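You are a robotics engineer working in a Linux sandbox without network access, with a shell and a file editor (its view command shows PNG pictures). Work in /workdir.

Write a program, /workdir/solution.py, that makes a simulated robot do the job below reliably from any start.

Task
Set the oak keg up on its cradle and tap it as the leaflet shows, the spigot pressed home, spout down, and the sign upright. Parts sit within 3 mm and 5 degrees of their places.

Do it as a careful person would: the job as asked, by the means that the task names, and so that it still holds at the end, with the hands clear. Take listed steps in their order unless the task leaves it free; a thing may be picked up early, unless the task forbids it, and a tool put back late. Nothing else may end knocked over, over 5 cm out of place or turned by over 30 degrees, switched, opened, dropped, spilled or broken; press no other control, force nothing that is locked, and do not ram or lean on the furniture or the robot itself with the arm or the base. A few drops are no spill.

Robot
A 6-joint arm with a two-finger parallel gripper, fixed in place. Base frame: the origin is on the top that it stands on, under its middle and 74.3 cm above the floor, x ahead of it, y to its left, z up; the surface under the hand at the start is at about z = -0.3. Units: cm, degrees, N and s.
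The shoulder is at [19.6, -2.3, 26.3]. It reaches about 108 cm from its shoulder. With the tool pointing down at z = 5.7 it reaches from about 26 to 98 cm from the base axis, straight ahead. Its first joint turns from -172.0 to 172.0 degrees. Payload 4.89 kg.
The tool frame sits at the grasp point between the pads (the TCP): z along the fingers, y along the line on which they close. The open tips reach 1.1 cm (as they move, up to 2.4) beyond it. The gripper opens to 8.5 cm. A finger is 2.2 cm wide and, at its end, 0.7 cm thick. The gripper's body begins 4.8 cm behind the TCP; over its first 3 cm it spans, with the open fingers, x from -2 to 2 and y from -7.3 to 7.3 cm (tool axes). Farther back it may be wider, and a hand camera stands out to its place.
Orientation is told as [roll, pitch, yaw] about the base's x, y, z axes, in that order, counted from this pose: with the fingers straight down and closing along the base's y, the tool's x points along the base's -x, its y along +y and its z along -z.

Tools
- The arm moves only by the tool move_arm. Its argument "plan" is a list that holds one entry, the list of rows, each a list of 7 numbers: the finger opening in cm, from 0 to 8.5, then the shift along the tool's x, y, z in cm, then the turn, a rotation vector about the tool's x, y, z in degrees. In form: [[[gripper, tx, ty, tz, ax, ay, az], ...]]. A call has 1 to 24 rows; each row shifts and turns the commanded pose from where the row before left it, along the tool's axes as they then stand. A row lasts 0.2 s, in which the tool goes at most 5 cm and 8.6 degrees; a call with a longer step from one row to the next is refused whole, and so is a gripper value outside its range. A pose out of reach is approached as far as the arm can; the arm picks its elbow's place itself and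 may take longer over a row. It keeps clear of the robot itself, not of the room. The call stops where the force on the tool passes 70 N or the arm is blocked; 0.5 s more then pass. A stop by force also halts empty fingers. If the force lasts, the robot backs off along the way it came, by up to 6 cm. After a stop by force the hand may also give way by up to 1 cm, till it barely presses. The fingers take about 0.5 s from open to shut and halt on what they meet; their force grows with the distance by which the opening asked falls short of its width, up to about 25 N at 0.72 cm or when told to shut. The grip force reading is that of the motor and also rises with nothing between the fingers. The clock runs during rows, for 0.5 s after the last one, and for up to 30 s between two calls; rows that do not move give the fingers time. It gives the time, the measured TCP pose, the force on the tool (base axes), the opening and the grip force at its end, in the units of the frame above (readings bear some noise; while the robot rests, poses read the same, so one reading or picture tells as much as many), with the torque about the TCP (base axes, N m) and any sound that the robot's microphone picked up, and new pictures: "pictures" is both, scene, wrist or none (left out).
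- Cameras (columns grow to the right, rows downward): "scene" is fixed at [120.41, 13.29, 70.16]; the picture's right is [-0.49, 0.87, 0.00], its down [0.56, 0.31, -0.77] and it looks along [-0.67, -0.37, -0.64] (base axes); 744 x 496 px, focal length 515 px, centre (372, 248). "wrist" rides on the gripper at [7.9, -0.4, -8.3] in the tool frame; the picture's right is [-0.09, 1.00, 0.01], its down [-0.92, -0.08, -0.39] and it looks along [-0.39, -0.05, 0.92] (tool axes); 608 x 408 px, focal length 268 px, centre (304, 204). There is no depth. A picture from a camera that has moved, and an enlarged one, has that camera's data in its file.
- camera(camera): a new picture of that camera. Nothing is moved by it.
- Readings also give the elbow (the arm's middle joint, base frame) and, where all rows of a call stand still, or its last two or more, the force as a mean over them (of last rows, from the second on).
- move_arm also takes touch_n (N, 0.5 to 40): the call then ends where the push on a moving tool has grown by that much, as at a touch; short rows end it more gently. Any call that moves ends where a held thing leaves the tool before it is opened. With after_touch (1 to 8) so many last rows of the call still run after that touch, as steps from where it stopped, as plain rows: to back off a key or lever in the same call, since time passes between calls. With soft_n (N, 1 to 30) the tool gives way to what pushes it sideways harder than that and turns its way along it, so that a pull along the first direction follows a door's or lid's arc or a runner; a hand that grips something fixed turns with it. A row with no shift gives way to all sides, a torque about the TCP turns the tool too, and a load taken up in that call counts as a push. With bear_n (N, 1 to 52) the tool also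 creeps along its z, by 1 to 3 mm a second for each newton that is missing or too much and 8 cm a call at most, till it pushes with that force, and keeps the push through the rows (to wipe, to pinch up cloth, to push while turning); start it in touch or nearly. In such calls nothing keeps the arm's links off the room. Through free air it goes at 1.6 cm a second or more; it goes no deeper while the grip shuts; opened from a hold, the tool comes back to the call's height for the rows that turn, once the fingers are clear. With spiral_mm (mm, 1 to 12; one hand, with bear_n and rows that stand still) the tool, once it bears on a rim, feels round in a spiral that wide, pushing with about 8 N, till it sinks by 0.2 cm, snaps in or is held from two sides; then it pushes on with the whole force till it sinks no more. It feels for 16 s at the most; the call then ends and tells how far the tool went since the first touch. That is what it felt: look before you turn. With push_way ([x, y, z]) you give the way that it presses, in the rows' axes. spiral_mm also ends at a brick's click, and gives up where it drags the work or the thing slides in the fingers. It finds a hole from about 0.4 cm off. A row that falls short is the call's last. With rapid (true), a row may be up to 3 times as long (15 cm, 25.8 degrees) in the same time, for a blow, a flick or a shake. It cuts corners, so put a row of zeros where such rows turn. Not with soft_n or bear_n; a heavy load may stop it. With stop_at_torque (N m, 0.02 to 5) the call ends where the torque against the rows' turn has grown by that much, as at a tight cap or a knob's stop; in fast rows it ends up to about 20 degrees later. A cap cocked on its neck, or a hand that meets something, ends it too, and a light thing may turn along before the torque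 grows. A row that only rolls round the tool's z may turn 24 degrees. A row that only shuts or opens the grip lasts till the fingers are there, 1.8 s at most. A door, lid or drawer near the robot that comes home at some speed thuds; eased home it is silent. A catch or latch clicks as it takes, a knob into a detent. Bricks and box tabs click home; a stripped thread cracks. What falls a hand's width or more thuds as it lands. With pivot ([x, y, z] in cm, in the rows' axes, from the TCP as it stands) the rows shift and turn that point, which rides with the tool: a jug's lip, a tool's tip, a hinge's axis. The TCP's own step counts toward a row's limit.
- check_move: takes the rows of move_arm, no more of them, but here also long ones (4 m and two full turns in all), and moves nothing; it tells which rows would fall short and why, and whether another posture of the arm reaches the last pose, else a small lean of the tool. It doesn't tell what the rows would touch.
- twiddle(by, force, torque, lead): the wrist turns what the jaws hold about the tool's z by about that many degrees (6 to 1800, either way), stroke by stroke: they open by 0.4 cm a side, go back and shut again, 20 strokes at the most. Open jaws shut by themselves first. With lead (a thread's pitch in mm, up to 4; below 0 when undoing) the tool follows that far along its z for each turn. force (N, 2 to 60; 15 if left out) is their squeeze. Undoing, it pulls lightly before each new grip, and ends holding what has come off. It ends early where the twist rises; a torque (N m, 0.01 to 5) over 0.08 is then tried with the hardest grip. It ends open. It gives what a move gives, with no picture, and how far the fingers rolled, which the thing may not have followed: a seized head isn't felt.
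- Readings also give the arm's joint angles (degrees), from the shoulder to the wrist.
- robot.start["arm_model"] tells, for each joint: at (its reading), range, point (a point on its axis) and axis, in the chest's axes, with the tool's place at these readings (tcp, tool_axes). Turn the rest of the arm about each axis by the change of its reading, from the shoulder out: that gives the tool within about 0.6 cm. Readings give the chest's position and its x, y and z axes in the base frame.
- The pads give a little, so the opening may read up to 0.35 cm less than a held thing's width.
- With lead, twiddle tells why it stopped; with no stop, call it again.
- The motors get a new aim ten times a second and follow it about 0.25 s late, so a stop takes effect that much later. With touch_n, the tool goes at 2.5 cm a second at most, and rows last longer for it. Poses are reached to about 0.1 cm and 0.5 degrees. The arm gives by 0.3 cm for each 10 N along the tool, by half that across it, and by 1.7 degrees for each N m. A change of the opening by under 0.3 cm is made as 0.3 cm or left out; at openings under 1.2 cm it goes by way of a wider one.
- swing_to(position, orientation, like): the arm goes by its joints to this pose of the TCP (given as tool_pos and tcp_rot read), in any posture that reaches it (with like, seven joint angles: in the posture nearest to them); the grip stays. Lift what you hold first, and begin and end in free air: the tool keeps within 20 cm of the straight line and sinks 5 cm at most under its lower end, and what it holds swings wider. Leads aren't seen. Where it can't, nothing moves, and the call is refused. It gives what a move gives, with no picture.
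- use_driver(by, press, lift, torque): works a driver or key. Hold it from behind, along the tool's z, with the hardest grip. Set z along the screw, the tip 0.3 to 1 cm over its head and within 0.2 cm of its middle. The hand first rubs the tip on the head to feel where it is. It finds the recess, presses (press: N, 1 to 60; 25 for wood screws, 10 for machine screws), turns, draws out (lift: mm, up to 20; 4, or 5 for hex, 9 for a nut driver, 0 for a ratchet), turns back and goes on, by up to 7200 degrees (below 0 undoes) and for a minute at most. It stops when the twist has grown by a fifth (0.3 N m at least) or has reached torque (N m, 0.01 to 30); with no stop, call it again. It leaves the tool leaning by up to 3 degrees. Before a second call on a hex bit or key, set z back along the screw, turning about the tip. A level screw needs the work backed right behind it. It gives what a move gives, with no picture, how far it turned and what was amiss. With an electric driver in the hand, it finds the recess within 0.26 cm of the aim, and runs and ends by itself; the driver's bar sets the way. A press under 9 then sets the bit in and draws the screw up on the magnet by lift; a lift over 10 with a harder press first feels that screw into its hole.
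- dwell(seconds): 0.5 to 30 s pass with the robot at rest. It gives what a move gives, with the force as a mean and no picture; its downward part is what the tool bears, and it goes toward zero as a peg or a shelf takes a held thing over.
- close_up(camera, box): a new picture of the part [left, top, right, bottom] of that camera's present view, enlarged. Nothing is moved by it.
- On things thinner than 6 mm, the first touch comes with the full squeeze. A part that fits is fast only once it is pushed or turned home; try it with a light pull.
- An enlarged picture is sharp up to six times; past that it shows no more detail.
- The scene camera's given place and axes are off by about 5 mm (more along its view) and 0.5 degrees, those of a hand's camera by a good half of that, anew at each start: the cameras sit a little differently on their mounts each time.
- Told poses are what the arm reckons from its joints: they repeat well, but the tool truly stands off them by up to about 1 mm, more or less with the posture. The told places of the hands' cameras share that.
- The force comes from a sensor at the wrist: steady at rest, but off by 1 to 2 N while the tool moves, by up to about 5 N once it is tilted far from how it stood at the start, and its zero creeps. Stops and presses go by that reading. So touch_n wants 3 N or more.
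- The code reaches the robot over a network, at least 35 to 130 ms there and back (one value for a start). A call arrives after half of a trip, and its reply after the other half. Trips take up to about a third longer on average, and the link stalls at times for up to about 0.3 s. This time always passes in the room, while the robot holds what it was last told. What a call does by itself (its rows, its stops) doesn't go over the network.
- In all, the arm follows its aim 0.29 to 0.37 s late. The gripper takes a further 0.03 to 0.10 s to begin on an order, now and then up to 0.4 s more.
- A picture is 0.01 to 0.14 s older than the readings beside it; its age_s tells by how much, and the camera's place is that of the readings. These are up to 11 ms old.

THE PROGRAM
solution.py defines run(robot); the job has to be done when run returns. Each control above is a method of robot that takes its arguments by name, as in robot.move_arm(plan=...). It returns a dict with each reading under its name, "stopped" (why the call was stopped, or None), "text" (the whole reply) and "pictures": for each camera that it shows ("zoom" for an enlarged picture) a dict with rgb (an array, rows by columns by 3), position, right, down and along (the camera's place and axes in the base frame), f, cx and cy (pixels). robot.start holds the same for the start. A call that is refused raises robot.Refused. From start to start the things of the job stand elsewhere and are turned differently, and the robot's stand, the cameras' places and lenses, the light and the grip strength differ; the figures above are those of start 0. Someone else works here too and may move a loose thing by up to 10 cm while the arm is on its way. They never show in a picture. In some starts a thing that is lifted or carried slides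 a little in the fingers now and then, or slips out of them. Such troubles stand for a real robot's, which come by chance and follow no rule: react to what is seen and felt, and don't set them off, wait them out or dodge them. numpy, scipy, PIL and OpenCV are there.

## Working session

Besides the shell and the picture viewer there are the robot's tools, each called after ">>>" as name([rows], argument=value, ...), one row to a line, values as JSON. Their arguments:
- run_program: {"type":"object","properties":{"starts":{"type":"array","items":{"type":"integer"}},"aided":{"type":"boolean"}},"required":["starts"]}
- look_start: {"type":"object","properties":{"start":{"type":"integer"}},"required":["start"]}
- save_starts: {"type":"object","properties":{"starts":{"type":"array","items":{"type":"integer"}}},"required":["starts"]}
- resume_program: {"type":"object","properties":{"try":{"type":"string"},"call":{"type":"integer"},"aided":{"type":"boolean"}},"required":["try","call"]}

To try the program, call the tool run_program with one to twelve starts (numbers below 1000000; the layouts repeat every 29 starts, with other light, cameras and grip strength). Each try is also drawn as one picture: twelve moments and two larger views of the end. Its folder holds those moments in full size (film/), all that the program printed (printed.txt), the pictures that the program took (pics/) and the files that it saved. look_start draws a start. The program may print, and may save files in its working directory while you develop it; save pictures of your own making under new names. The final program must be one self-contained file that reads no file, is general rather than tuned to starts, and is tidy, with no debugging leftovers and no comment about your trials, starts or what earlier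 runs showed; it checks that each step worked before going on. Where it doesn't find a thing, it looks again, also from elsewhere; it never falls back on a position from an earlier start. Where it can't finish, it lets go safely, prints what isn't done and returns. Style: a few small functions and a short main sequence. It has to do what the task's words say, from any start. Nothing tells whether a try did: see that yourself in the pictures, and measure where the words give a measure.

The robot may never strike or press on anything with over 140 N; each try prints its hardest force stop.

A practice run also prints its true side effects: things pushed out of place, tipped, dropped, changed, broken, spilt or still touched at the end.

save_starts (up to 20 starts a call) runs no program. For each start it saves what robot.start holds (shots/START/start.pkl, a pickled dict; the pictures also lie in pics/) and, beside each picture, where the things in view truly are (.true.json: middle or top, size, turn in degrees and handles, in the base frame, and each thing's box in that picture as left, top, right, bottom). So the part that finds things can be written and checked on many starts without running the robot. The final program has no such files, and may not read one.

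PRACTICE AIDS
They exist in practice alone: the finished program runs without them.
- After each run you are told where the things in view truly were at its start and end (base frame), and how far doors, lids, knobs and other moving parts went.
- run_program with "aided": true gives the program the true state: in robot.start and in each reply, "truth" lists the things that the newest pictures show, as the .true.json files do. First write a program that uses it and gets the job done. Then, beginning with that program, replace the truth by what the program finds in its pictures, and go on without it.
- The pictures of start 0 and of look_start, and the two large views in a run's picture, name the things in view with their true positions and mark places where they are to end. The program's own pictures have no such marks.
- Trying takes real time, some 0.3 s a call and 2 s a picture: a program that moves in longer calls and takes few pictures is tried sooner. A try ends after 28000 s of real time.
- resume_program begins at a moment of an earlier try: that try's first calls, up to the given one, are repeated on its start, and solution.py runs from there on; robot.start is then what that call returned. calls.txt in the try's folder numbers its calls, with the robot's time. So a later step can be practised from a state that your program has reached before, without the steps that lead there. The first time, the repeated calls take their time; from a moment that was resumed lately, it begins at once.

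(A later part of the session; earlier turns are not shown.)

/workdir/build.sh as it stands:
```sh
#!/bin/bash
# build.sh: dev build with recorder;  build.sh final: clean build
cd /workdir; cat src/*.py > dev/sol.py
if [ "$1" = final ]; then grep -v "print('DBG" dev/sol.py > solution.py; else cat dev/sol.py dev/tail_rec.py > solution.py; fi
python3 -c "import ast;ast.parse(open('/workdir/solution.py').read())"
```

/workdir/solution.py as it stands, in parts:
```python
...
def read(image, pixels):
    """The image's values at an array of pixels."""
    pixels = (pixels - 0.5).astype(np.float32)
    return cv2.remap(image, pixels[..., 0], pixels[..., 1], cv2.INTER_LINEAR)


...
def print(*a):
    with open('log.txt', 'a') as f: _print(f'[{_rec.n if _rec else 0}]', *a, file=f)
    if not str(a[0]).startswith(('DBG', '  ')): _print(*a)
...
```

View /workdir/runs/052_start58/film.png

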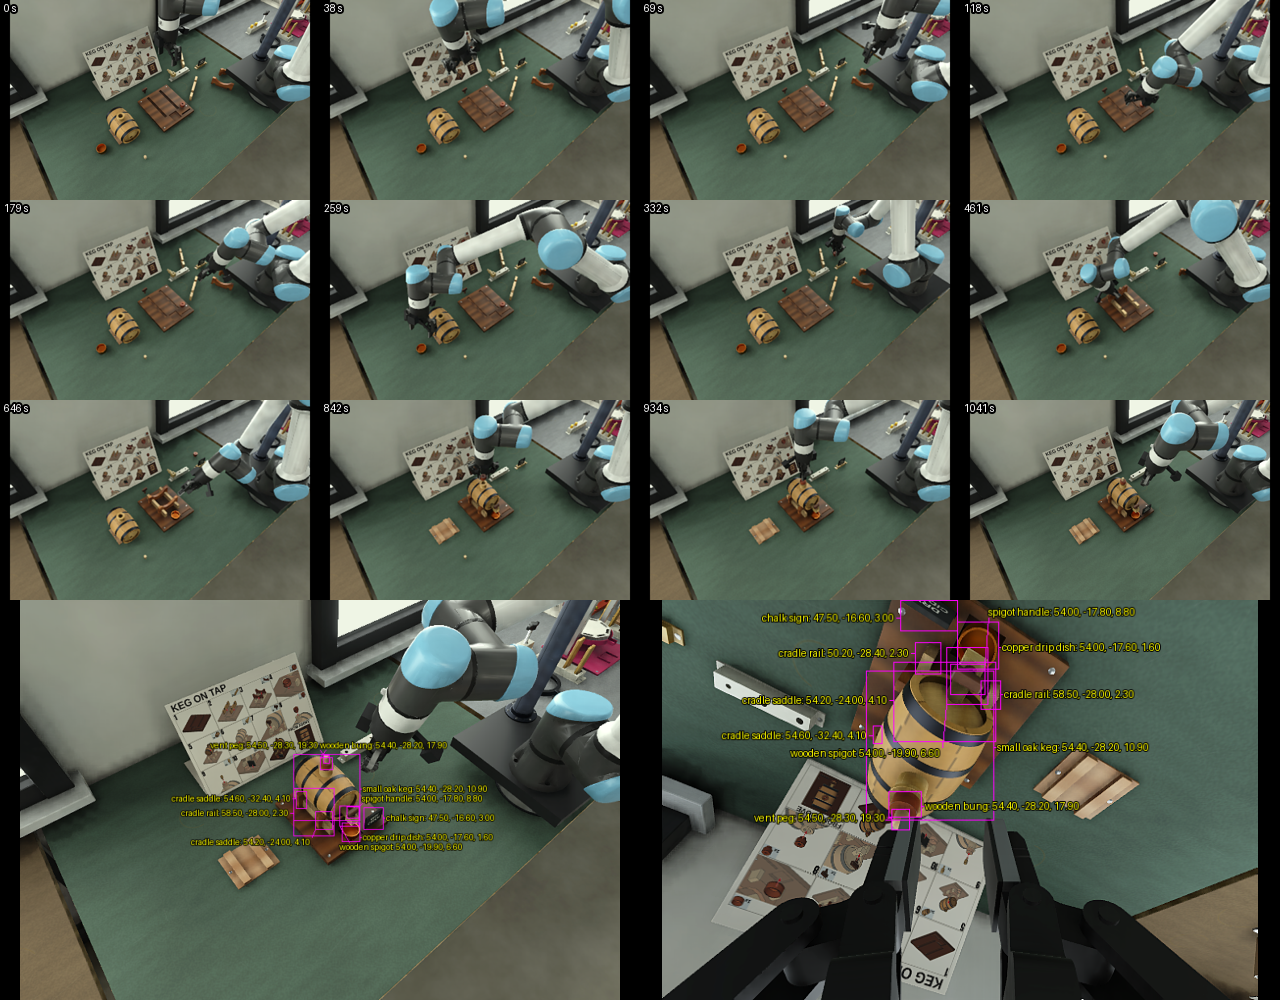

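```bash
cd /workdir && cat src/70_finding.py
```

```text
# ---------------------------------------------------------------- finding things

COARSE, FINE = 0.4, 0.2         # the pitches of reliefs for large and for small things

# From where the board is measured: azimuth from the robot's side, slant, height, and roll of the wrist.
HIGH_STATIONS = [(0, 0, 42, 0), (0, 0, 42, 120), (100, 35, 42, 90), (0, 40, 42, 0), (-100, 35, 42, -90), (180, 20, 42, -120)]
LOW_STATIONS = [(0, 15, 22, -100), (0, 0, 22, 60)]

# Things whose ends differ by an opening alone: its rim, the way that it faces, and the move that swaps the ends.
OPENINGS = {'keg': (TAP_HOLE, (0, -1, 0), turn(z=180)), 'dish': (DISH_RIM, UP, shift(*DISH_RIM.middle) @ turn(x=180))}


def sight_board(bench, views, near=None):
    """The board's pose in the views, wherever it is or near a pose, and its agreement."""
    shape = KINDS['board'].shape.moved(scale=bench.scale)
    if near is None:
        found = Relief(views, shift(45), 60, 100, 0.5).candidates(shape, shift(z=1), range(0, 360, 3), 4)
    else:
        relief = Relief(views, near, 20, 22, 0.25)
        found = [one for z in np.arange(-4, 4.1, 0.5) for one in relief.candidates(shape, shift(z=z), (-2, -1, 0, 1, 2), 1)]
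    spread, reach = ([1, 1, 0.5, 0.1, 0.1, 2], 0.8) if near is None else ([1, 1, 1, 1, 1, 1], 0.4)
    fits = [fit_pose(shape, views, pose, spread, reach) for _, pose in sorted(found, key=lambda one: -one[0])[:4]]
    return max(fits, key=lambda fit: fit[1], default=(None, 0))


def levelled(pose, z=None):
    return shift(*pose[:2, 3], pose[2, 3] if z is None else z) @ turn(z=heading(pose[:3, 0]))


def find_board(bench):
    """The board's rough pose, proposed by the scene camera or else by the hand camera, and confirmed from above."""
    def outlooks():
        yield [bench.arm.look(camera='scene')]
        for azimuth in 0, -45, 45, -90, 90:
            if bench.face(SHOULDER * [1, 1, 0] + 55 * slanted(azimuth, 90), distance=55):
                yield [bench.arm.look()]
                yield [bench.arm.look(camera='scene')]

    for views in outlooks():
        pose, agreed = sight_board(bench, views)
        if agreed > 0.3 and bench.face(levelled(pose, 1)[:3, 3], distance=43):
            pose, agreed = sight_board(bench, [bench.arm.look()], levelled(pose, 1))
            if agreed > 0.55:
                return levelled(pose, 1)
    raise Trouble('the board was not found')


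def calibrate(bench, stations, earlier=()):
    """Measure the board's pose, the kit's size and how the hand camera sits; return the sightings of the board."""
    rough, arm, sightings = bench.board.pose, bench.arm, list(earlier)
    corners = grid((-11, 11), (-15, 10), [0]).reshape(-1, 3)
    middle, front = apply(rough, corners.mean(0)), heading(SHOULDER - rough[:3, 3])
    for azimuth, slant, height, roll in stations:
        if bench.face(middle, slanted(front + azimuth, slant), height / np.cos(np.radians(slant)), roll):
            view = arm.look(apply(rough, corners))
            pose, agreed = sight_board(bench, [view], rough)
            if agreed > 0.55:
                sightings.append((view, apply(inv(view.pose) @ pose, corners * bench.scale)))
    if len(sightings) < 4:
        raise Trouble('the board could not be measured')

    def misses(x):
        board = apply(rough @ shift(*x[:3]) @ turn(z=x[3]), corners * (bench.scale + x[4]))
        pairs = [(apply(inv(view.told @ nudge(x[5:])), board), seen) for view, seen in sightings]
        angles = np.ravel([a[:, :2] / a[:, 2:] - b[:, :2] / b[:, 2:] for a, b in pairs])
        return np.r_[angles / 0.001, x[5:] / 0.5]

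    x = least_squares(misses, np.zeros(11), loss='soft_l1').x
    print('DBG calib', len(sightings), x.round(3), np.abs(misses(x)).max(), bench.scale + x[4])
    bench.scale += x[4]
    bench.things[0] = Thing('board', bench.scale, rough @ shift(*x[:3]) @ turn(z=x[3]))
    arm.mounts['wrist'] = nudge(x[5:])
    return sightings


def calibrate_scene(bench, views):
    """Measure how the scene camera sits, by its views of the board."""
    board, told, screen, best = bench.board, views[0].told, bench.bodies(bench.board), SURE
    for aside in sorted(itertools.product(np.linspace(-3.5, 3.5, 11), repeat=2), key=norm):
        pose, agreed = fit_pose(board.shape, views, shift(*told[:3, :2] @ aside) @ board.pose, [0.5] * 6, 0.6, screen)
        if agreed > LIKELY:
            pose, agreed = fit_pose(board.shape, views, pose, [0.5] * 6, 0.4, screen)
        if agreed > best:
            print('DBG scene', offset(board.pose, pose).round(2), round(agreed, 2), np.round(aside, 1))
            bench.arm.mounts['scene'], best = inv(told) @ board.pose @ inv(pose) @ told, agreed
            bench.scene_doubt = 0.12 if best > 0.85 else 0.3
        if best > 0.92:
            return


def fly_over(bench, side=UP):
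    """Views of the whole bench."""
    spots = [(x, y) for y, xs in ((-14, (-44, -22, 0, 22, 44)), (14, (44, 22, 0, -22, -44))) for x in xs]
    views = []
    for x, y in spots:
        spot = bench.top @ shift(x, y)
        if bench.face(spot[:3, 3], side, 43 / side[2]):
            views += [bench.arm.look(), bench.arm.look(apply(spot, circle(14, 0).edges[:, :3]))]
    return views


def sharpest(views, point, screen, count=6):
    seeing = [view for view in views if view.sees(point[None], screen)[0]]
    return sorted(seeing, key=lambda view: norm(view.pose[:3, 3] - point) / view.focal)[:count]


def could_rest(bench, thing, pose):
    """Whether in that pose the thing would lie on the bench or on something else, and neither inside of the other.
    A light part counts only if the thing's views still show it: it may have been knocked away."""
    def clashes(other):
        depth = min(thing.shape.gap(apply(inv(pose) @ other.pose, other.shape.skin), 1), other.body.gap(middle, 1))
        return depth < -0.35 and fit_pose(other.shape, thing.views, other.pose, UNMOVED, 0.2)[1] > 0.3

    skin, middle = apply(pose, thing.shape.skin), apply(pose, [thing.shape.middle])
    light = [other for other in bench.loose() if other is not thing and other.name not in OPENINGS]
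    height = skin[:, 2].min() - bench.level
    return (height > -0.5 and min(height, bench.bodies(thing).gap(skin, 1)) < 0.9 and not any(map(clashes, light))
            and bench.bodies(thing, *light, *bench.named('dish')).gap(middle, 1) > -0.35)


def distinct(thing, found, count):
    """The fittest of the scored poses that differ from each other."""
    scores, poses = [], []
    for score, pose in sorted(found, key=lambda one: -one[0]):
        if all(norm(thing.likeness(pose, other) - other) > 0.7 for other in poses):
            scores.append(score)
            poses.append(pose)
    middles = np.reshape([apply(pose, thing.shape.middle) for pose in poses], (-1, 3))
    return [(scores[i], poses[i]) for i in fittest(np.array(scores), middles, count)]


def level_candidates(bench, thing, relief, rest):
    """Scored poses of a thing in one of its rests, on the bench or on a fixture."""
    supports = [other for other in bench.things if other.floors and other.known]
    floors = [(0, ~relief.footprint(sum((support.body for support in supports), Shape())))]
    floors += [(z, relief.footprint(support.body)) for support in supports for z in support.floors if thing.grips]
    step, upright = min(15, np.degrees(2.2 * relief.pitch / thing.shape.radius)), rest[2, 2] > 0.99
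    yaws = np.arange(0, (thing.repeat or 1) if abs(rest[2, 2]) > 0.99 else 360, step)
    found = [one for z, where in floors if where.any() and (upright or z in (0, bench.board.floors[-1]))
             for one in relief.candidates(thing.shape, shift(z=z) @ rest, yaws, 25, where)]
    others = bench.bodies(thing, *supports)
    found = [(score, pose) for score, pose in found if others.gap(apply(pose, thing.shape.skin), 1) > -0.35]
    return distinct(thing, found, 8 if upright else 4)


def proposals(bench, thing, relief, rests):
    """Poses at which the relief's views seem to show the thing, with their merits, the best first."""
    found = [(0.6, pose, UNMOVED) for pose in bench.holder_seats(thing)]
    found += [(*one, RESTING) for rest in rests for one in level_candidates(bench, thing, relief, rest)]
    if len(rests) > 1 and max(relief.size) < 300:       # a patch can be searched in all attitudes
        found += [(*one, FREE) for one in distinct(thing, tumbled(thing.shape, relief), 20)]
    screen, others, fits = bench.bodies(thing), bench.bodies(thing, *[one for one in bench.things if one.floors]), []
    for score, pose, spread in found:
        views = sharpest(relief.views, apply(pose, thing.shape.middle), others)
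        fitted, agreed = fit_pose(thing.shape, views, pose, spread, 0.4, screen)
        fits += [(score * agreed ** 2, one) for one in (fitted, pose)]
    return sorted(fits, key=lambda fit: -fit[0])


def close_ups(bench, things):
    """A view of each thing from where the camera is; over the board, they are set right by the board's edges."""
    board, views = bench.board, [bench.arm.look(thing.body.corners) for thing in things]
    pose, agreed = board.pose, 0
    if bench.over_board(things[0]):
        pose, agreed = fit_pose(board.shape, [bench.arm.look(board.body.corners)], board.pose, [0.07, 0.07, 0.03, 0, 0, 0.1],
                                0.25, bench.bodies(board))
        print('DBG   register', offset(board.pose, pose).round(2), round(agreed, 2))
    for view in views:
        view.pose, view.doubt = board.pose @ inv(pose) @ view.pose if agreed > LIKELY else view.pose, 0.06
    return views


def look_closely(bench, things):
    """Give each of the things its views from two sides of the first, other ones each time."""
    first, seen = things[0], []
    front, heights = heading(SHOULDER - first.middle) + 35 * first.looks, first.body.corners[:, 2]
    crown = np.r_[first.middle[:2], heights.max() - 0.3 * np.ptp(heights)]
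    screen = bench.bodies(first, *bench.riders(first))
    for azimuth in 50, -50, 140, -140:
        if len(seen) < 2 and bench.face(crown, slanted(front + azimuth, 38), 19 + first.shape.radius, screen=screen):
            seen.append(close_ups(bench, things))
    for number, thing in enumerate(things):
        thing.views = [views[number] for views in seen]


def find_neck(bench, keg):
    """The keg's pose, rolled about its axis to where its neck shows, from its sides if need be."""
    neck, screen = NECK.moved(scale=bench.scale) + Shape(keg.shape.solids[:1]), bench.bodies(keg)
    pose, agreed = refit(keg.shape, keg.views, keg.pose, FREE, screen)

    def rolled(roll):
        return fit_pose(neck, keg.views, pose @ turn(y=roll), [0.1, 0.05, 0.05, 0.2, 3, 0.2], 0.4, screen, pose @ turn(y=roll))

    print('DBG   neck', round(agreed, 2), round(rolled(0)[1], 2))
    if agreed < DOUBTFUL or rolled(0)[1] > LIKELY:
        return pose
    for side in 90, -90:
        if bench.face(pose[:3, 3], slanted(heading(pose[:3, 1]) + side, 55), 34):
            keg.views += close_ups(bench, [keg])
    print('DBG   necks', [(roll, round(float(rolled(roll)[1]), 2)) for roll in range(0, 360, 5) if rolled(roll)[1] > 0.3])
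    return max(map(rolled, range(0, 360, 5)), key=lambda fit: fit[1])[0]


def inspect(bench, thing, others=()):
    """Measure a thing's pose from close by, and check on that occasion that other things have stayed put."""
    look_closely(bench, [thing, *others])
    for other in others:
        pose, agreed = fit_pose(other.shape, other.views, other.pose, FITTED, 0.3, bench.bodies(other))
        print('DBG   also', other.name, offset(other.pose, pose).round(2), round(agreed, 2))
        moved = norm(apply(pose - other.pose, other.shape.middle)) > 0.25 or angle(pose[:3, 2], other.pose[:3, 2]) > 4
        other.known = agreed > DOUBTFUL and not moved
        other.pose = pose if other.known and agreed > SURE else other.pose
    guess = find_neck(bench, thing) if thing.name == 'keg' else thing.pose
    pose, agreed = refit(thing.shape, thing.views, guess, FREE, bench.bodies(thing))
    print('DBG   seen', thing.name, offset(thing.pose, pose).round(2), round(agreed, 2))
    thing.known = agreed > (LIKELY if norm(apply(pose - thing.pose, thing.shape.middle)) < 0.7 else SURE)
    thing.pose, thing.looks = (pose, 0) if thing.known else (thing.pose, thing.looks + 1)
    return thing.known


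def find_opening(bench, thing, rim, facing, swap):
    """Turn the thing's pose end for end if its opening is at the other end."""
    rim = rim.moved(scale=bench.scale)

    def shows(pose):
        outward = pose[:3, :3] @ facing
        if outward[2] < -0.7 or not bench.face(apply(pose, rim.middle), outward + 0.3 * UP, 26):
            return 0.3
        view = bench.arm.look(apply(pose, rim.corners))
        return refit(rim, [view], pose, [0.1, 0.1, 0.1, 0, 0, 0], bench.bodies(thing))[1]

    agreed = shows(thing.pose)
    print('DBG opening', agreed)
    if agreed < LIKELY and shows(thing.pose @ swap) > agreed + 0.1:
        thing.pose = thing.pose @ swap


def find_top_edge(sign):
    """Note the lettering of the standing sign; later, turn its pose over if the lettering is upside down."""
    middle = shift(*sign.shape.middle)
    view = min(sign.views, key=lambda view: abs(abs(angle(view.pose[:3, 3] - sign.middle, sign.pose[:3, 1]) - 90) - 90))
    side = np.sign((view.pose[:3, 3] - sign.middle) @ sign.pose[:3, 1])
    points = grid(side * np.linspace(-2.4, 2.4, 48), [0.3 * side], np.linspace(-1.5, 1.5, 30))[:, 0]
    letters = cv2.blur(read(view.tones, view.project(apply(sign.pose @ middle, points))).sum(2), (3, 3))
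    if sign.lettering is None:
        sign.lettering = letters - letters[::-1, ::-1]
    if (letters * sign.lettering).sum() < 0:
        sign.pose = sign.pose @ middle @ turn(y=180) @ inv(middle)


def examine(bench, thing, guesses, wide_views):
    """Look closely at one spot; return the agreement, pose and views of the guess or other pose that fits best."""
    def best_of(guesses, spread):
        fits = [fit_pose(thing.shape, thing.views, guess, spread, 0.4, bench.bodies(thing)) for guess in guesses]
        fits = [(agreed - 0.03 * (tilt(pose) > 20), pose) for pose, agreed in fits if could_rest(bench, thing, pose)]
        return max(fits, key=lambda fit: fit[0], default=(0, thing.pose))

    thing.pose = guesses[0]
    look_closely(bench, [thing])
    agreed, pose = best_of([find_neck(bench, thing)] if thing.name == 'keg' else guesses, RESTING)
    print('DBG found', thing.name, [len(guesses)], round(agreed, 2), apply(pose, thing.shape.middle).round(2), round(tilt(pose), 1))
    if agreed < SURE and thing.grips and thing.views:
        views = thing.views + sharpest(wide_views, thing.middle, Shape(), 3)
        relief = relief_of(bench, views, 0.06 + 0.015 * thing.shape.radius, thing.middle, 3 + thing.shape.radius)
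        other = best_of([pose for _, pose in distinct(thing, tumbled(thing.shape, relief), 20)], FREE)
        print('DBG tumbled', thing.name, round(other[0], 2), apply(other[1], thing.shape.middle).round(2), round(tilt(other[1]), 1))
        agreed, pose = other if other[0] > max(agreed, LIKELY) + 0.05 else (agreed, pose)
    return agreed, pose, thing.views


def find(bench, thing, relief, rests):
    """Go through the proposals for a thing till a close look confirms one; those at one spot share that look."""
    last, seen = thing.pose, []
    found = proposals(bench, thing, relief, rests)
    left = [pose for merit, pose in found[:24] if merit > max(0.03, 0.4 * found[0][0])]
    while left and len(seen) < 4 and all(agreed < SURE for agreed, *_ in seen):
        here = np.array([norm(apply(pose - left[0], thing.shape.middle)) < 2 for pose in left])
        seen.append(examine(bench, thing, list(itertools.compress(left, here)), relief.views))
        left = list(itertools.compress(left, ~here))
    agreed, pose, thing.views = max(seen, key=lambda one: one[0], default=(0, None, []))
    thing.known = agreed > LIKELY
    thing.pose = pose if thing.known else last
    if thing.known and thing.name in OPENINGS:
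        find_opening(bench, thing, *OPENINGS[thing.name])
    if thing.known and thing.name == 'sign':
        find_top_edge(thing)
    if thing.known and any(norm(apply(seat - pose, thing.shape.middle)) < 0.6 for seat in bench.holder_seats(thing)):
        thing.home = thing.pose
    return thing.known


def look_around(bench, point, first):
    """Views of the bench round a point, from above and from three sides."""
    spot, views = shift(*point[:2], bench.level), []
    for side in [UP] + [slanted(first + azimuth, 28) for azimuth in (0, 120, 240)]:
        if bench.face(spot[:3, 3], side, 38):
            views += [bench.arm.look(), bench.arm.look(apply(spot, circle(12, 0).edges[:, :3]))]
    return views


def relief_of(bench, views, pitch, patch=None, half=24):
    """The relief of the bench or of a patch of it, with what is known blanked; the keg may be in front of anything low."""
    known = [thing for thing in bench.things if thing.known and (pitch < COARSE or thing.name == 'leaflet')]
    screen = sum((Shape(edges=thing.body.edges) if thing.floors else thing.body for thing in known), MOUNTING + TRUNK)
    if patch is None:
        return Relief(views, bench.top, *BENCH_HALF, pitch, screen)
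    return Relief(views, shift(*patch[:2], bench.level), half, half, pitch, screen)


def new_reliefs(bench, pitch, spots=(), rounds=3):
    """Reliefs from new views, round the spots and all over the bench, in each round from other sides."""
    front = heading(-bench.top[:3, 1])
    for azimuth in (0, 70, -70)[:rounds]:
        for spot in spots:
            yield relief_of(bench, look_around(bench, spot, front + azimuth), pitch, spot)
        yield relief_of(bench, fly_over(bench, slanted(front + azimuth, 25)), pitch)


def find_again(bench, thing, rests, rounds=3):
    """Search for a thing where it was last or else on the fixtures, and all over the bench; tell whether it was found."""
    headroom, seen = bench.headroom, thing.pose is not None
    spots = [thing.middle] if seen else [one.middle for one in bench.things if one.floors and one.known and thing.grips]

    def still_there():
        return seen and inspect(bench, thing)

    try:
        bench.keep_above(max(headroom, np.ptp(thing.shape.corners[:, 2]) + 4))
        reliefs = new_reliefs(bench, COARSE if thing.name == 'keg' else FINE, spots, rounds)
        return still_there() or any(find(bench, thing, relief, rests) or still_there() for relief in reliefs)
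    finally:
        bench.headroom = headroom


def find_leaflet(bench):
    """The leaflet, which is the tallest thing on the bench and has a size of its own, by views from the front."""
    front, views = heading(-bench.top[:3, 1]), []
    for outlooks, askew in ([(-10, -25), (10, 25)], 30), ([(-25, 10), (25, -10)], 60), ([(-40, -30), (0, 0), (40, 30)], 180):
        for x, azimuth in outlooks:
            if bench.face(apply(bench.top, [x, WALL_Y - 12, TALLEST / 2]), slanted(front + azimuth, 35), 55):
                views.append(bench.arm.look())
        relief, fits = relief_of(bench, views, COARSE), []
        for leaflet in [Thing('leaflet', size) for size in np.linspace(0.93, 1.01, 7)]:
            for score, guess in relief.candidates(leaflet.shape, np.eye(4), np.arange(-askew, askew, 1.5), 4):
                pose, agreed = fit_pose(leaflet.shape, views, guess, RESTING)
                fits.append((score * agreed ** 2, agreed, leaflet, pose))
        _, agreed, leaflet, pose = max(fits, key=lambda fit: fit[0], default=(0, 0, None, None))
        print('DBG leaflet', len(views), round(agreed, 2), round(leaflet.shape.corners[:, 0].max() / 20.9, 2), apply(pose, leaflet.shape.middle).round(1))
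        if agreed > (SURE if askew < 180 else LIKELY):
            leaflet.pose, leaflet.known = pose, True
            return leaflet
    raise Trouble('the leaflet was not found')


def survey(bench):
    """Find everything on the bench: first the board, then what is tall, then the rest."""
    bench.keep_above(TALLEST)
    bench.things = [Thing('board', bench.scale, find_board(bench))]
    sightings = calibrate(bench, HIGH_STATIONS)
    bench.things.append(find_leaflet(bench))
    views = fly_over(bench)
    from_afar = bench.arm.look(bench.board.body.corners, 'scene')
    bench.headroom, keg, on_chock = 16, Thing('keg', bench.scale), [shift(z=CHOCK_Z * bench.scale)]
    bench.things.append(keg)
    if not find(bench, keg, relief_of(bench, views, COARSE), on_chock) and not find_again(bench, keg, on_chock):
        raise GiveUp('the keg was not found')
    bench.things.append(Thing('chock', bench.scale, levelled(keg.pose, bench.level)))
    bench.headroom, keg.home = 8, keg.pose
    views += [view for view, _ in calibrate(bench, LOW_STATIONS, sightings)]
    for view in views:
        view.pose = view.told @ bench.arm.mounts['wrist']
    for names in ('rack', 'rail', 'rail', 'saddle', 'saddle', 'stand', 'spigot', 'sign'), ('dish', 'bung', 'peg', 'handle'):
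        relief = relief_of(bench, views, FINE)
        for name in names:
            bench.things.append(Thing(name, bench.scale))
            find(bench, bench.things[-1], relief, bench.things[-1].rests[:1])
    calibrate_scene(bench, [from_afar, bench.arm.look(bench.board.body.corners, 'scene')])
    bench.headroom = 0
```

```bash
cd /workdir && cat src/40_vision.py
```

```text
# ---------------------------------------------------------------- pictures

DOUBTFUL, LIKELY, SURE = 0.45, 0.58, 0.76      # agreements of a model with the pictures


def read(image, pixels):
    """The image's values at an array of pixels."""
    pixels = (pixels - 0.5).astype(np.float32)
    return cv2.remap(image, pixels[..., 0], pixels[..., 1], cv2.INTER_LINEAR)


def squared_gradient(image, blur):
    """The colour gradient with its angle doubled, so that both signs of an edge count alike."""
    image = cv2.GaussianBlur(image, (0, 0), blur)
    gx, gy = (cv2.Scharr(image, -1, *order, scale=1 / 32) for order in ((1, 0), (0, 1)))
    total = np.ones((1, 3), np.float32)
    return np.dstack([cv2.transform(gx * gx - gy * gy, total), cv2.transform(2 * gx * gy, total)])


def doubled(normals):
    return np.stack([normals[..., 0] ** 2 - normals[..., 1] ** 2, 2 * normals[..., 0] * normals[..., 1]], -1)


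def camera_pose(picture):
    axes = Rotation.from_matrix(np.c_[picture['right'], picture['down'], picture['along']])
    return shift(*picture['position']) @ turn(*axes.as_rotvec(degrees=True))


class View:
    """A picture, its camera, and what of the robot stood in it."""

    def __init__(self, picture, mount, robot_shape):
        self.rgb = picture['rgb']
        self.focal, self.centre = picture['f'], np.array([picture['cx'], picture['cy']])
        self.size = np.array(self.rgb.shape[1::-1])
        self.told = camera_pose(picture)
        self.pose = self.told @ mount
        self.robot_shape = robot_shape
        self.doubt = 0.0            # how far aside all that it shows may be, against other views

    @property
    def tones(self):
        return 16 * np.sqrt(self.rgb.astype(np.float32) + 20)

    @cached_property
    def gradient(self):
        return squared_gradient(self.tones, 0.8)

    @cached_property
    def grain(self):
        return max(0.6, float(np.median(norm(self.gradient[::3, ::3], axis=2))) ** 0.5)

    def weights(self, screen):
        """How much each pixel tells about the bench: most straight down, nothing on the robot or on the screen."""
        free = np.zeros(self.size[::-1], np.uint8)
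        free[2:-2, 2:-2] = 1
        for solid in self.robot_shape.solids + screen.solids:
            points = np.concatenate([share * solid + (1 - share) * solid[:48, None] for share in (0.2, 0.5)]).reshape(-1, 3)
            ahead = np.r_[solid, points][apply(inv(self.pose), np.r_[solid, points])[:, 2] > 1]
            if len(ahead) > 4:
                cv2.fillConvexPoly(free, cv2.convexHull(self.project(ahead).astype(np.int32)), 0)
        edges = screen.edges[self.covers(self.project(screen.edges[:, :3])), None]
        cv2.polylines(free, self.project(edges[..., :3] + [[-0.5], [0.5]] * edges[..., 3:]).astype(np.int32), False, 0)
        rays = (grid(*map(np.arange, self.size)).swapaxes(0, 1) - self.centre) / self.focal
        steep = -(rays @ self.pose[2, :2] + self.pose[2, 2]) / np.sqrt(1 + (rays ** 2).sum(2))
        return (cv2.erode(free, np.ones((9, 9))) * np.maximum(steep - 0.35, 0) * 3).astype(np.float32)

    def project(self, points):
        points = (points - self.pose[:3, 3]) @ self.pose[:3, :3]
        return points[..., :2] / np.maximum(points[..., 2:], 0.01) * self.focal + self.centre

    def covers(self, pixels):
        return ((pixels > 4) & (pixels < self.size - 4)).all(-1)

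    def sees(self, points, screen=Shape()):
        eye = self.pose[:3, 3]
        seen = self.covers(self.project(points))
        seen[seen] = ~self.robot_shape.hides(eye, points[seen], 0.06) & ~screen.hides(eye, points[seen], -0.02)
        return seen

    def trace(self, edges, pose):
        """Pixels, normals and pixels per cm of the edge points of a shape at the pose."""
        points = apply(pose, edges[:, :3])
        pixels = self.project(points)
        along = self.project(apply(pose, edges[:, :3] + 0.01 * edges[:, 3:])) - pixels
        zoom = self.focal / ((points - self.pose[:3, 3]) @ self.pose[:3, 2])
        return pixels, along[:, ::-1] * [1, -1] / norm(along, axis=1, keepdims=True), zoom

    def nearest_edges(self, pixels, normals, reach):
        """How far along each normal the likeliest edge lies, and its strength in grains (0 for none)."""
        steps = np.arange(-int(reach.max()) - 2, int(reach.max()) + 3)
        gradient = read(self.gradient, pixels[:, None] + steps[:, None] * normals[:, None])
        strength = np.sqrt(np.maximum((gradient * doubled(normals)[:, None]).sum(2), 0)) / self.grain
        before, here, after, steps = strength[:, :-2], strength[:, 1:-1], strength[:, 2:], steps[1:-1]
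        peak = (here >= before) & (here > after) & (here > 2.2) & (np.abs(steps) <= reach[:, None] + 0.5)
        best = np.arange(len(pixels)), (peak * here ** 0.6 * np.exp(-1.5 * (steps / reach[:, None]) ** 2)).argmax(1)
        bend = np.minimum(before + after - 2 * here, -1e-6)[best]
        return steps[best[1]] + np.clip((before - after)[best] / (2 * bend), -1, 1), (peak * here)[best]


def visible_edges(shape, view, pose, screen):
    edges = shape.outline((inv(pose) @ view.pose)[:3, 3])
    return edges[view.sees(apply(pose, edges[:, :3]), screen)]


def agreement(shape, views, poses, screen):
    """The share of the shape's edges that the views show, each at its pose; hidden edges count a little."""
    found, count = 0, 10
    for view, pose in zip(views, poses):
        edges = shape.outline((inv(pose) @ view.pose)[:3, 3])
        seen = view.sees(apply(pose, edges[:, :3]), screen)
        count += np.where(seen, 1, 0.1).sum()
        if seen.any():
            pixels, normals, zoom = view.trace(edges[seen], pose)
            reach = np.maximum(0.06 * zoom, 1.0)
            distance, strength = view.nearest_edges(pixels, normals, reach)
            found += np.minimum(strength / 4, 1) @ (np.abs(distance) < reach)
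    return found / count


def edge_equations(view, edges, poses, reach):
    """Per edge point: how far off its edge lies, how far that is trusted, how far off it may be,
    how it moves from the first of the poses to each of the others, and with the view's doubt."""
    if not len(edges):
        return np.zeros((4 + len(poses), 0))
    pixels, normals, zoom = view.trace(edges, poses[0])
    distance, strength = view.nearest_edges(pixels, normals, np.maximum(reach * zoom, 1.5))
    trust = 0.15 * strength ** 2 / (strength ** 2 + 25) / (0.3 ** 2 + (0.01 * zoom) ** 2)
    moves = [((view.project(apply(pose, edges[:, :3])) - pixels) * normals).sum(1) for pose in poses[1:]]
    return np.array([distance, trust, np.maximum(0.5 * reach * zoom, 0.7), *moves, *normals.T * zoom * view.doubt])


def fit_pose(shape, views, guess, spread, reach=0.4, screen=Shape(), pivot=None):
    """The pose near the guess at which the shape's edges meet those in the views, and their agreement.

    spread tells how far the guess may be off along and about the pivot's axes; the screen hides edges.
    """
    if not views:
        return guess, 0.0
    pivot = shift(*apply(guess, shape.middle)) if pivot is None else pivot
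    ways, rest = np.diag(spread)[np.flatnonzero(spread)].astype(float), inv(pivot) @ guess
    count, x = len(ways), np.zeros(len(ways) + 2 * len(views))

    def asides():
        return [shift(*view.pose[:3, :2] @ aside * view.doubt) for view, aside in zip(views, x[count:].reshape(-1, 2))]

    for number, reach in enumerate(np.geomspace(reach, 0.06, 7)):
        poses = np.array([pivot @ nudge((x[:count] + step) @ ways) @ rest for step in 1e-3 * np.eye(count + 1, count, -1)])
        if number in (0, 3):
            seen = [visible_edges(shape, view, poses[0], screen) for view in views]
        equations = [edge_equations(view, edges, aside @ poses, reach) for view, edges, aside in zip(views, seen, asides())]
        distance, trust, limit, *moves = np.hstack(equations)[:-2]
        slopes, step = np.r_[1e3 * np.array(moves), block_diag(*[rows[-2:] for rows in equations])], 0 * x
        for _ in range(5):
            weighted = slopes * trust / (1 + ((step @ slopes - distance) / limit) ** 2) ** 2
            prior = 1 / (1 + (np.arange(len(x)) < count) * (x + step) ** 2 / 3)
            step = np.linalg.solve(weighted @ slopes.T + np.diag(prior), weighted @ distance - prior * x)
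        x += step
        x[count:] = np.clip(x[count:], -3, 3)
    pose = pivot @ nudge(x[:count] @ ways) @ rest
    return pose, agreement(shape, views, [aside @ pose for aside in asides()], screen)


def refit(shape, views, guess, spread, screen, pivot=None):
    """Fit a shape near the guess; where that agrees badly, also from a little further off in all ways."""
    pivot = shift(*apply(guess, shape.middle)) if pivot is None else pivot
    best = fit_pose(shape, views, guess, spread, 0.35, screen, pivot)
    if best[1] < SURE:
        wide = np.array(spread) * 4
        starts = [pivot @ nudge(side * way) @ inv(pivot) @ guess for way in np.diag(wide) for side in (-2, -1, 1, 2)]
        fits = [fit_pose(shape, views, start, wide, 0.45, screen, pivot) for start in [guess] + starts]
        other = max(fits, key=lambda fit: fit[1])
        best = other if other[1] > max(best[1] + 0.08, LIKELY) else best
    return best


class Relief:
    """The level and upright edges on which several views agree, at each height over a patch of the bench."""

    def __init__(self, views, frame, half_x, half_y, pitch, screen=Shape()):
        self.views, self.pitch, self.corner = views, pitch, frame @ shift(-half_x, -half_y)
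        self.size = round(2 * half_x / pitch), round(2 * half_y / pitch)
        self.layers, self.sources = {}, []
        for view in views:
            zoom = pitch * view.focal / (inv(frame) @ view.pose)[2, 3]
            tones = cv2.GaussianBlur(view.tones, (0, 0), np.clip(0.35 * zoom, 0.1, 5))
            self.sources.append((view, np.dstack([tones, view.weights(screen) * np.float32(min(zoom, 2) / 1.5)])))

    def layer(self, level):
        if level not in self.layers:
            self.layers[level] = self.compute_layer(level)
        return self.layers[level]

    def compute_layer(self, level):
        total = np.zeros((3, *self.size[::-1]), np.float32)
        count = np.full((2, *self.size[::-1]), 0.5, np.float32)
        for view, image in self.sources:
            plane = inv(view.pose) @ self.corner @ shift(z=level * self.pitch)
            lens = np.array([[view.focal, 0, view.centre[0] - 0.5], [0, view.focal, view.centre[1] - 0.5], [0, 0, 1]])
            image = cv2.warpPerspective(image, lens @ plane[:3, [0, 1, 3]] * [self.pitch, self.pitch, 1], self.size,
                                        flags=cv2.INTER_LINEAR | cv2.WARP_INVERSE_MAP)
            left, top, width, height = cv2.boundingRect((image[..., 3] > 0).astype(np.uint8))
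            if width and height:
                rows, columns = slice(top, top + height), slice(left, left + width)
                weight = image[rows, columns, 3]
                a, b = cv2.split(squared_gradient(image[rows, columns, :3], 0.9))
                gain = weight / (cv2.magnitude(a, b) + 10)
                eye = (inv(plane)[:3, 3] / self.pitch).astype(np.float32)
                y, x = (np.float32(axis) - at for axis, at in zip(np.ogrid[rows, columns], eye[1::-1]))
                aslant = 1 / (x * x + y * y + 0.1 * eye[2] ** 2)
                total[:, rows, columns] += gain * [a, b, aslant * (a * (y * y - x * x) - 2 * b * x * y)]
                count[:, rows, columns] += weight, weight * aslant * (x * x + y * y)
        return total / count[[0, 0, 1]]

    def match(self, edges):
        """How well edge points suit the layers, for every shift of them."""
        total = np.zeros(self.size[::-1], np.float32)
        height, width = total.shape
        places = (edges[:, :3] / self.pitch).round().astype(int)
        for (x, y, level), weights in zip(places, np.c_[-doubled(edges[:, 3:5]), edges[:, 5] ** 8]):
            part = total[max(-y, 0):height - max(y, 0), max(-x, 0):width - max(x, 0)]
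            for image, weight in zip(self.layer(level), weights):
                if abs(weight) > 0.1 and abs(x) < width and abs(y) < height:
                    cv2.scaleAdd(image[max(y, 0):height + min(y, 0), max(x, 0):width + min(x, 0)], weight, part, part)
        return total / len(edges)

    def footprint(self, shape):
        mask = np.zeros(self.size[::-1], np.uint8)
        for solid in shape.moved(inv(self.corner), 1 / self.pitch).solids:
            cv2.fillConvexPoly(mask, cv2.convexHull(solid[:, :2].round().astype(np.int32)), 1)
        return mask > 0

    def candidates(self, shape, rest, yaws, count, where=True):
        """The likeliest poses, with scores, of a shape that lies as rest tells, shifted and turned on the patch."""
        lying = shape.moved(rest)
        sky = lying.middle + [0, 0, 1000]
        edges = lying.outline(sky)
        edges = edges[~lying.hides(sky, edges[:, :3] + [0, 0, 0.9], 0.05)]
        edges = np.r_[edges, lying.edges[(np.abs(lying.edges[:, 5]) > 0.95) & (lying.edges[:, 2] > 1.5)]]
        edges = edges[::len(edges) // 100 + 1]
        best = np.full(self.size[::-1], -1, np.float32)
        best_yaw = np.zeros_like(best)
        for yaw in yaws:
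            score = self.match(Shape(edges=edges).moved(turn(z=yaw)).edges)
            length = (turn(z=yaw)[1::-1, 0] * (np.ptp(edges[:, 0]) + 0.5) / self.pitch).round().astype(int)
            runs_on = np.minimum(np.roll(score, length, (0, 1)), np.roll(score, -length, (0, 1)))
            score -= 0.8 * np.maximum(runs_on, 0)       # a long line is no part
            best_yaw[score > best] = yaw
            best = np.maximum(best, score)
        peaks = np.argwhere((best == maximum_filter(best * where, 7)) & (best > 0.1))
        peaks = sorted(map(tuple, peaks), key=lambda peak: -best[peak])[:count]
        return [(best[y, x], self.corner @ shift(x * self.pitch, y * self.pitch) @ turn(z=best_yaw[y, x]) @ rest)
                for y, x in peaks]


def suitability(shape, volume, pitch, turns, middles):
    """How well the shape's outline from above suits a stack of layers, for many attitudes and places of its middle."""
    axes = np.float32(turns.as_matrix())
    edges = shape.outlines[(axes[:, 2] @ SIDES.T).argmax(1)]
    edges = (edges.reshape(len(axes), -1, 3) @ axes.swapaxes(1, 2)).reshape(edges.shape)
    points = edges[..., :3] + np.float32(middles[:, None])
    cells = np.ravel_multi_index((points / pitch + 0.5).astype(np.int32).T, volume.shape[:3], mode='clip').T
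    shown = volume.reshape(-1, 3)[cells]
    suits = shown[..., 2] * edges[..., 5] ** 8 - (shown[..., :2] * doubled(edges[..., 3:5])).sum(2)
    return suits.mean(1) + np.minimum(points[..., 2].min(1), 0)


def fittest(scores, middles, count):
    """The numbers of the best candidates; each further one at the same spot counts less."""
    order = np.argsort(-scores)[:2000]
    crowd = np.tril(distance_matrix(middles[order], middles[order]) < 2).sum(1)
    return order[np.argsort(0.08 * np.log(crowd) - scores[order])[:count]]


def tumbled(shape, relief):
    """The likeliest poses, with scores, of a shape that may lie any way: random ones, bred to suit the relief."""
    levels = range(int((6 + shape.radius) / relief.pitch))
    volume = np.array([relief.layer(level) for level in levels]).transpose(3, 2, 0, 1).copy()
    random, count, brood = np.random.default_rng(0), 40000, 30
    strength = norm(volume[..., :2], axis=3).astype(float) ** 6 + 1e-9
    cells = np.unravel_index(random.choice(strength.size, count, p=strength.ravel() / strength.sum()), strength.shape)
    turns = Rotation.random(count, random_state=0)
    middles = np.transpose(cells) * relief.pitch - turns.apply(random.choice(shape.skin, count) - shape.middle)
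    scores, best = suitability(shape, volume, relief.pitch, turns, middles), np.arange(count)
    levers = np.sqrt((1 - np.eye(3)) @ np.ptp(shape.corners, axis=0) ** 2) / 2
    for keep in np.geomspace(400, 60, 30).astype(int):
        parents = np.repeat(best[fittest(scores[best], middles[best], keep)], brood)
        steps = random.normal(size=(keep * brood, 6)) * random.integers(2, size=(keep * brood, 6))
        steps *= np.tile(np.geomspace(0.02, 0.3 * shape.radius, brood) - 0.02, keep)[:, None]
        middles = middles[parents] + turns[parents].apply(steps[:, :3])
        turns = turns[parents] * Rotation.from_rotvec(steps[:, 3:] / levers)
        scores = suitability(shape, volume, relief.pitch, turns, middles)
        best = scores.reshape(keep, brood).argmax(1) + brood * np.arange(keep)
    return [(scores[i], relief.corner @ shift(*middles[i]) @ turn(*turns[i].as_rotvec(degrees=True)) @ shift(*-shape.middle))
            for i in best]
```

```bash
cd /workdir && ./build.sh final && grep -n "DBG\|open(\|pickle\|truth\|print(" solution.py; awk 'length>125' solution.py | wc -l; awk '{ if (length>m) m=length } END {print m}' solution.py; cat > dev/unused.py <<'E'
import ast,collections
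src=open('/workdir/solution.py').read(); t=ast.parse(src)
loads=collections.Counter(n.id for n in ast.walk(t) if isinstance(n,ast.Name) and isinstance(n.ctx,ast.Load))
attrs=collections.Counter(n.attr for n in ast.walk(t) if isinstance(n,ast.Attribute) and isinstance(n.ctx,ast.Load))
for n in ast.walk(t):
    if isinstance(n,(ast.FunctionDef,ast.ClassDef)) and not loads[n.name] and not attrs[n.name] and not n.name.startswith('__'): print('def',n.name)
    if isinstance(n,(ast.Import,ast.ImportFrom)):
        for a in n.names:
            if not loads[a.asname or a.name]: print('import',a.name)
    if isinstance(n,ast.Attribute) and isinstance(n.ctx,ast.Store) and not attrs[n.attr]: print('attr',n.attr)
    if isinstance(n,ast.FunctionDef):
        l={m.id for m in ast.walk(n) if isinstance(m,ast.Name) and isinstance(m.ctx,ast.Load)}
        s={m.id for m in ast.walk(n) if isinstance(m,ast.Name) and isinstance(m.ctx,ast.Store)}|{a.arg for a in n.args.args}
        if s-l-{'_','self'}: print(n.name,s-l-{'_','self'})
for n in t.body:
    if isinstance(n,ast.Assign):
        for m in ast.walk(n.targets[0]):
            if isinstance(m,ast.Name) and not loads[m.id]: print('const',m.id)
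E
python3 dev/unused.py; awk 'length>120 {print FILENAME": "FNR": "length}' src/*.py | wc -l; grep -v DBG src/*.py -n | awk -F: '{l=$0; sub(/^[^:]*:[^:]*:/,"",l); if (length(l)>125) print $1":"$2":"length(l)}'
```

```text
784:    def footprint(self, shape):
1244:    floors = [(0, ~relief.footprint(sum((support.body for support in supports), Shape())))]
1245:    floors += [(z, relief.footprint(support.body)) for support in supports for z in support.floors if thing.grips]
1976:            print(trouble)
1992:            print(trouble)
2005:        print(reason)
2010:    print('Not fitted: ' + ', '.join(undone.elements()) if undone else 'The keg is set up and tapped.')
6
136
def run
36
src/20_kit.py:79:136
src/20_kit.py:88:132
src/60_bench.py:25:127
src/70_finding.py:192:127
src/75_planning.py:66:128
src/80_handling.py:8:127
```

>>> run_program(starts=[20,21,22,23,24])

```text
start 20: the program ran to its end; ended at 1108 s after 765 calls; force stops 0; side effects: none; picture: runs/053_start20/film.png
truly, at the start (base frame, cm): cradle rail middle [63.0, -8.0, 1.4], turned 93.0 degrees; cradle saddle middle [39.9, -19.5, 2.1], turned 56.0 degrees; cradle rail middle [56.3, -16.0, 1.4], turned -79.0 degrees; cradle saddle middle [49.9, -49.5, 2.1], turned -39.0 degrees; small oak keg middle [102.1, -28.6, 7.5], turned 178.0 degrees; spigot handle middle [48.3, -28.5, 1.5], turned -83.0 degrees; wooden bung middle [77.8, -16.6, 1.5], turned 24.0 degrees; vent peg middle [89.8, -14.5, 1.1], turned 130.0 degrees; copper drip dish middle [99.6, -9.0, 0.6], turned 8.0 degrees; chalk sign middle [38.3, -36.7, 2.6], turned 178.0 degrees; wooden spigot middle [60.1, -41.7, 2.6], turned 178.0 degrees
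truly, at the end (base frame, cm): cradle rail middle [72.6, -28.9, 2.2], turned 88.0 degrees; cradle saddle middle [77.0, -33.6, 4.1], turned -2.0 degrees; cradle rail middle [81.6, -29.2, 2.2], turned -92.0 degrees; cradle saddle middle [77.3, -24.5, 4.1], turned 178.0 degrees; small oak keg middle [77.1, -29.1, 11.4], turned 178.0 degrees; spigot handle middle [77.5, -17.8, 9.2], turned 178.0 degrees; wooden bung middle [77.2, -29.1, 19.0], turned -13.0 degrees; vent peg middle [77.1, -29.1, 20.4], turned 121.0 degrees; copper drip dish middle [77.4, -17.7, 1.4], turned 63.0 degrees; chalk sign middle [70.7, -16.0, 3.0], turned -1.0 degrees; wooden spigot middle [77.4, -20.1, 6.9], turned 178.0 degrees
the dish has slipped out
the peg is not where it was
the sign is not where it was
The keg is set up and tapped.

start 21: the program ran to its end; ended at 1153 s after 761 calls; force stops 0; side effects: none; picture: runs/053_start21/film.png
truly, at the start (base frame, cm): cradle rail middle [0.2, -61.6, 1.1], turned -4.0 degrees; cradle saddle middle [52.8, -73.4, 1.8], turned -117.0 degrees; cradle rail middle [19.7, -74.9, 1.1], turned 15.0 degrees; cradle saddle middle [16.9, -94.3, 1.8], turned 109.0 degrees; small oak keg middle [27.5, -26.8, 7.0], turned -91.0 degrees; spigot handle middle [30.4, -63.6, 1.2], turned -108.0 degrees; vent peg middle [40.8, -60.1, 0.8], turned -48.0 degrees; copper drip dish middle [9.2, -46.5, 0.3], turned -2.0 degrees; chalk sign middle [36.4, -90.5, 2.2], turned -91.0 degrees; wooden spigot middle [41.0, -68.7, 2.2], turned -91.0 degrees; keg leaflet middle [55.0, -42.6, 12.4], turned -86.0 degrees
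truly, at the end (base frame, cm): cradle rail middle [28.3, -47.4, 1.9], turned -1.0 degrees; cradle saddle middle [23.7, -51.7, 3.8], turned 89.0 degrees; cradle rail middle [28.1, -56.2, 1.9], turned -1.0 degrees; cradle saddle middle [32.6, -51.9, 3.8], turned -91.0 degrees; small oak keg middle [28.1, -51.8, 10.9], turned -91.0 degrees; spigot handle middle [17.2, -51.6, 8.8], turned -91.0 degrees; wooden bung middle [28.2, -51.9, 18.3], turned 92.0 degrees; vent peg middle [28.1, -51.9, 19.7], turned 160.0 degrees; copper drip dish middle [17.1, -51.6, 1.1], turned -149.0 degrees; chalk sign middle [15.4, -58.2, 2.6], turned 89.0 degrees; wooden spigot middle [19.3, -51.6, 6.5], turned -91.0 degrees; keg leaflet middle [55.0, -42.6, 12.4], turned -86.0 degrees
the saddle has slipped out
The keg is set up and tapped.

start 22: the program ran to its end; ended at 902 s after 620 calls; force stops 0; side effects: none; picture: runs/053_start22/film.png
truly, at the start (base frame, cm): cradle rail middle [29.2, -34.6, 0.9], turned -115.0 degrees; cradle saddle middle [17.7, -48.3, 1.6], turned 173.0 degrees; cradle rail middle [20.1, -25.8, 0.9], turned 93.0 degrees; cradle saddle middle [4.6, -26.6, 1.6], turned -27.0 degrees; small oak keg middle [71.9, -30.3, 6.6], turned -177.0 degrees; spigot handle middle [20.4, -53.9, 0.9], turned -96.0 degrees; wooden bung middle [60.3, -38.0, 0.2], turned -67.0 degrees; copper drip dish middle [86.5, -17.4, 0.1], turned 80.0 degrees; chalk sign middle [8.9, -43.3, 2.0], turned -177.0 degrees; wooden spigot middle [30.7, -46.5, 2.0], turned -177.0 degrees; keg leaflet middle [47.0, -62.3, 11.7], turned 175.0 degrees
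truly, at the end (base frame, cm): cradle rail middle [51.2, -32.3, 1.7], turned -87.0 degrees; cradle saddle middle [47.2, -36.8, 3.5], turned -177.0 degrees; cradle rail middle [42.7, -32.7, 1.7], turned 93.0 degrees; cradle saddle middle [46.8, -28.2, 3.5], turned 3.0 degrees; small oak keg middle [47.0, -32.5, 10.3], turned -177.0 degrees; spigot handle middle [46.6, -22.0, 8.3], turned 3.0 degrees; wooden bung middle [47.1, -32.6, 17.5], turned 58.0 degrees; vent peg middle [47.1, -32.6, 18.8], turned 49.0 degrees; copper drip dish middle [46.5, -21.8, 0.9], turned -15.0 degrees; chalk sign middle [40.0, -20.7, 2.4], turned 3.0 degrees; wooden spigot middle [46.6, -24.1, 6.0], turned -177.0 degrees
The keg is set up and tapped.

start 23: the program ran to its end; ended at 1152 s after 746 calls; force stops 0; side effects: none; picture: runs/053_start23/film.png
truly, at the start (base frame, cm): cradle rail middle [41.9, -4.6, 1.1], turned -121.0 degrees; cradle saddle middle [19.0, -15.0, 1.8], turned -154.0 degrees; cradle rail middle [19.1, -26.9, 1.1], turned -13.0 degrees; cradle saddle middle [33.5, -17.9, 1.8], turned -85.0 degrees; small oak keg middle [79.4, -24.3, 6.8], turned -176.0 degrees; spigot handle middle [27.1, -45.5, 1.2], turned -135.0 degrees; wooden bung middle [70.6, -7.1, 0.5], turned -11.0 degrees; vent peg middle [51.0, -35.8, 2.3], turned -66.0 degrees; copper drip dish middle [94.8, -29.5, 0.4], turned -34.0 degrees; chalk sign middle [16.7, -38.7, 2.2], turned -176.0 degrees; wooden spigot middle [38.6, -41.4, 2.2], turned -176.0 degrees; keg leaflet middle [66.4, -50.6, 12.2], turned -167.0 degrees
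truly, at the end (base frame, cm): cradle rail middle [50.3, -27.2, 1.8], turned -86.0 degrees; cradle saddle middle [54.2, -22.7, 3.6], turned -176.0 degrees; cradle rail middle [58.6, -26.7, 1.8], turned -86.0 degrees; cradle saddle middle [54.8, -31.2, 3.6], turned -176.0 degrees; small oak keg middle [54.5, -27.0, 10.4], turned -176.0 degrees; spigot handle middle [53.9, -16.6, 8.4], turned 4.0 degrees; wooden bung middle [54.5, -27.0, 17.5], turned 16.0 degrees; vent peg middle [54.5, -27.0, 18.8], turned -66.0 degrees; copper drip dish middle [53.9, -16.5, 1.1], turned -47.0 degrees; chalk sign middle [47.3, -15.5, 2.6], turned 4.0 degrees; wooden spigot middle [53.9, -18.6, 6.2], turned -176.0 degrees
the handle has slipped out
the peg has slipped out
The keg is set up and tapped.

start 24: the program ran to its end; ended at 984 s after 669 calls; force stops 0; side effects: none; picture: runs/053_start24/film.png
truly, at the start (base frame, cm): cradle rail middle [31.5, -24.9, 0.9], turned -91.0 degrees; cradle saddle middle [23.8, -21.5, 1.6], turned 102.0 degrees; cradle rail middle [17.0, -57.4, 0.9], turned 143.0 degrees; cradle saddle middle [20.2, -34.2, 1.6], turned -25.0 degrees; small oak keg middle [70.7, -35.6, 6.6], turned 175.0 degrees; spigot handle middle [-2.3, -41.7, 1.0], turned 61.0 degrees; wooden bung middle [70.0, -48.8, 0.2], turned 27.0 degrees; vent peg middle [15.7, -27.3, 0.6], turned 109.0 degrees; copper drip dish middle [90.7, -41.1, 0.2], turned -75.0 degrees; chalk sign middle [6.6, -40.4, 2.0], turned 175.0 degrees; wooden spigot middle [27.8, -46.4, 2.0], turned 175.0 degrees; keg leaflet middle [48.7, -65.2, 11.5], turned 179.0 degrees
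truly, at the end (base frame, cm): cradle rail middle [41.5, -34.2, 1.6], turned -95.0 degrees; cradle saddle middle [45.4, -38.8, 3.4], turned -5.0 degrees; cradle rail middle [49.9, -34.9, 1.6], turned 85.0 degrees; cradle saddle middle [46.1, -30.3, 3.4], turned -5.0 degrees; small oak keg middle [45.8, -34.7, 10.3], turned 175.0 degrees; spigot handle middle [46.7, -24.2, 8.2], turned 175.0 degrees; wooden bung middle [45.8, -34.7, 17.4], turned -124.0 degrees; vent peg middle [45.9, -34.8, 18.7], turned -17.0 degrees; copper drip dish middle [46.5, -24.1, 0.9], turned -109.0 degrees; chalk sign middle [40.5, -22.1, 2.4], turned -5.0 degrees; wooden spigot middle [46.5, -26.3, 6.0], turned 175.0 degrees
the bung is not where it was
The keg is set up and tapped.
```

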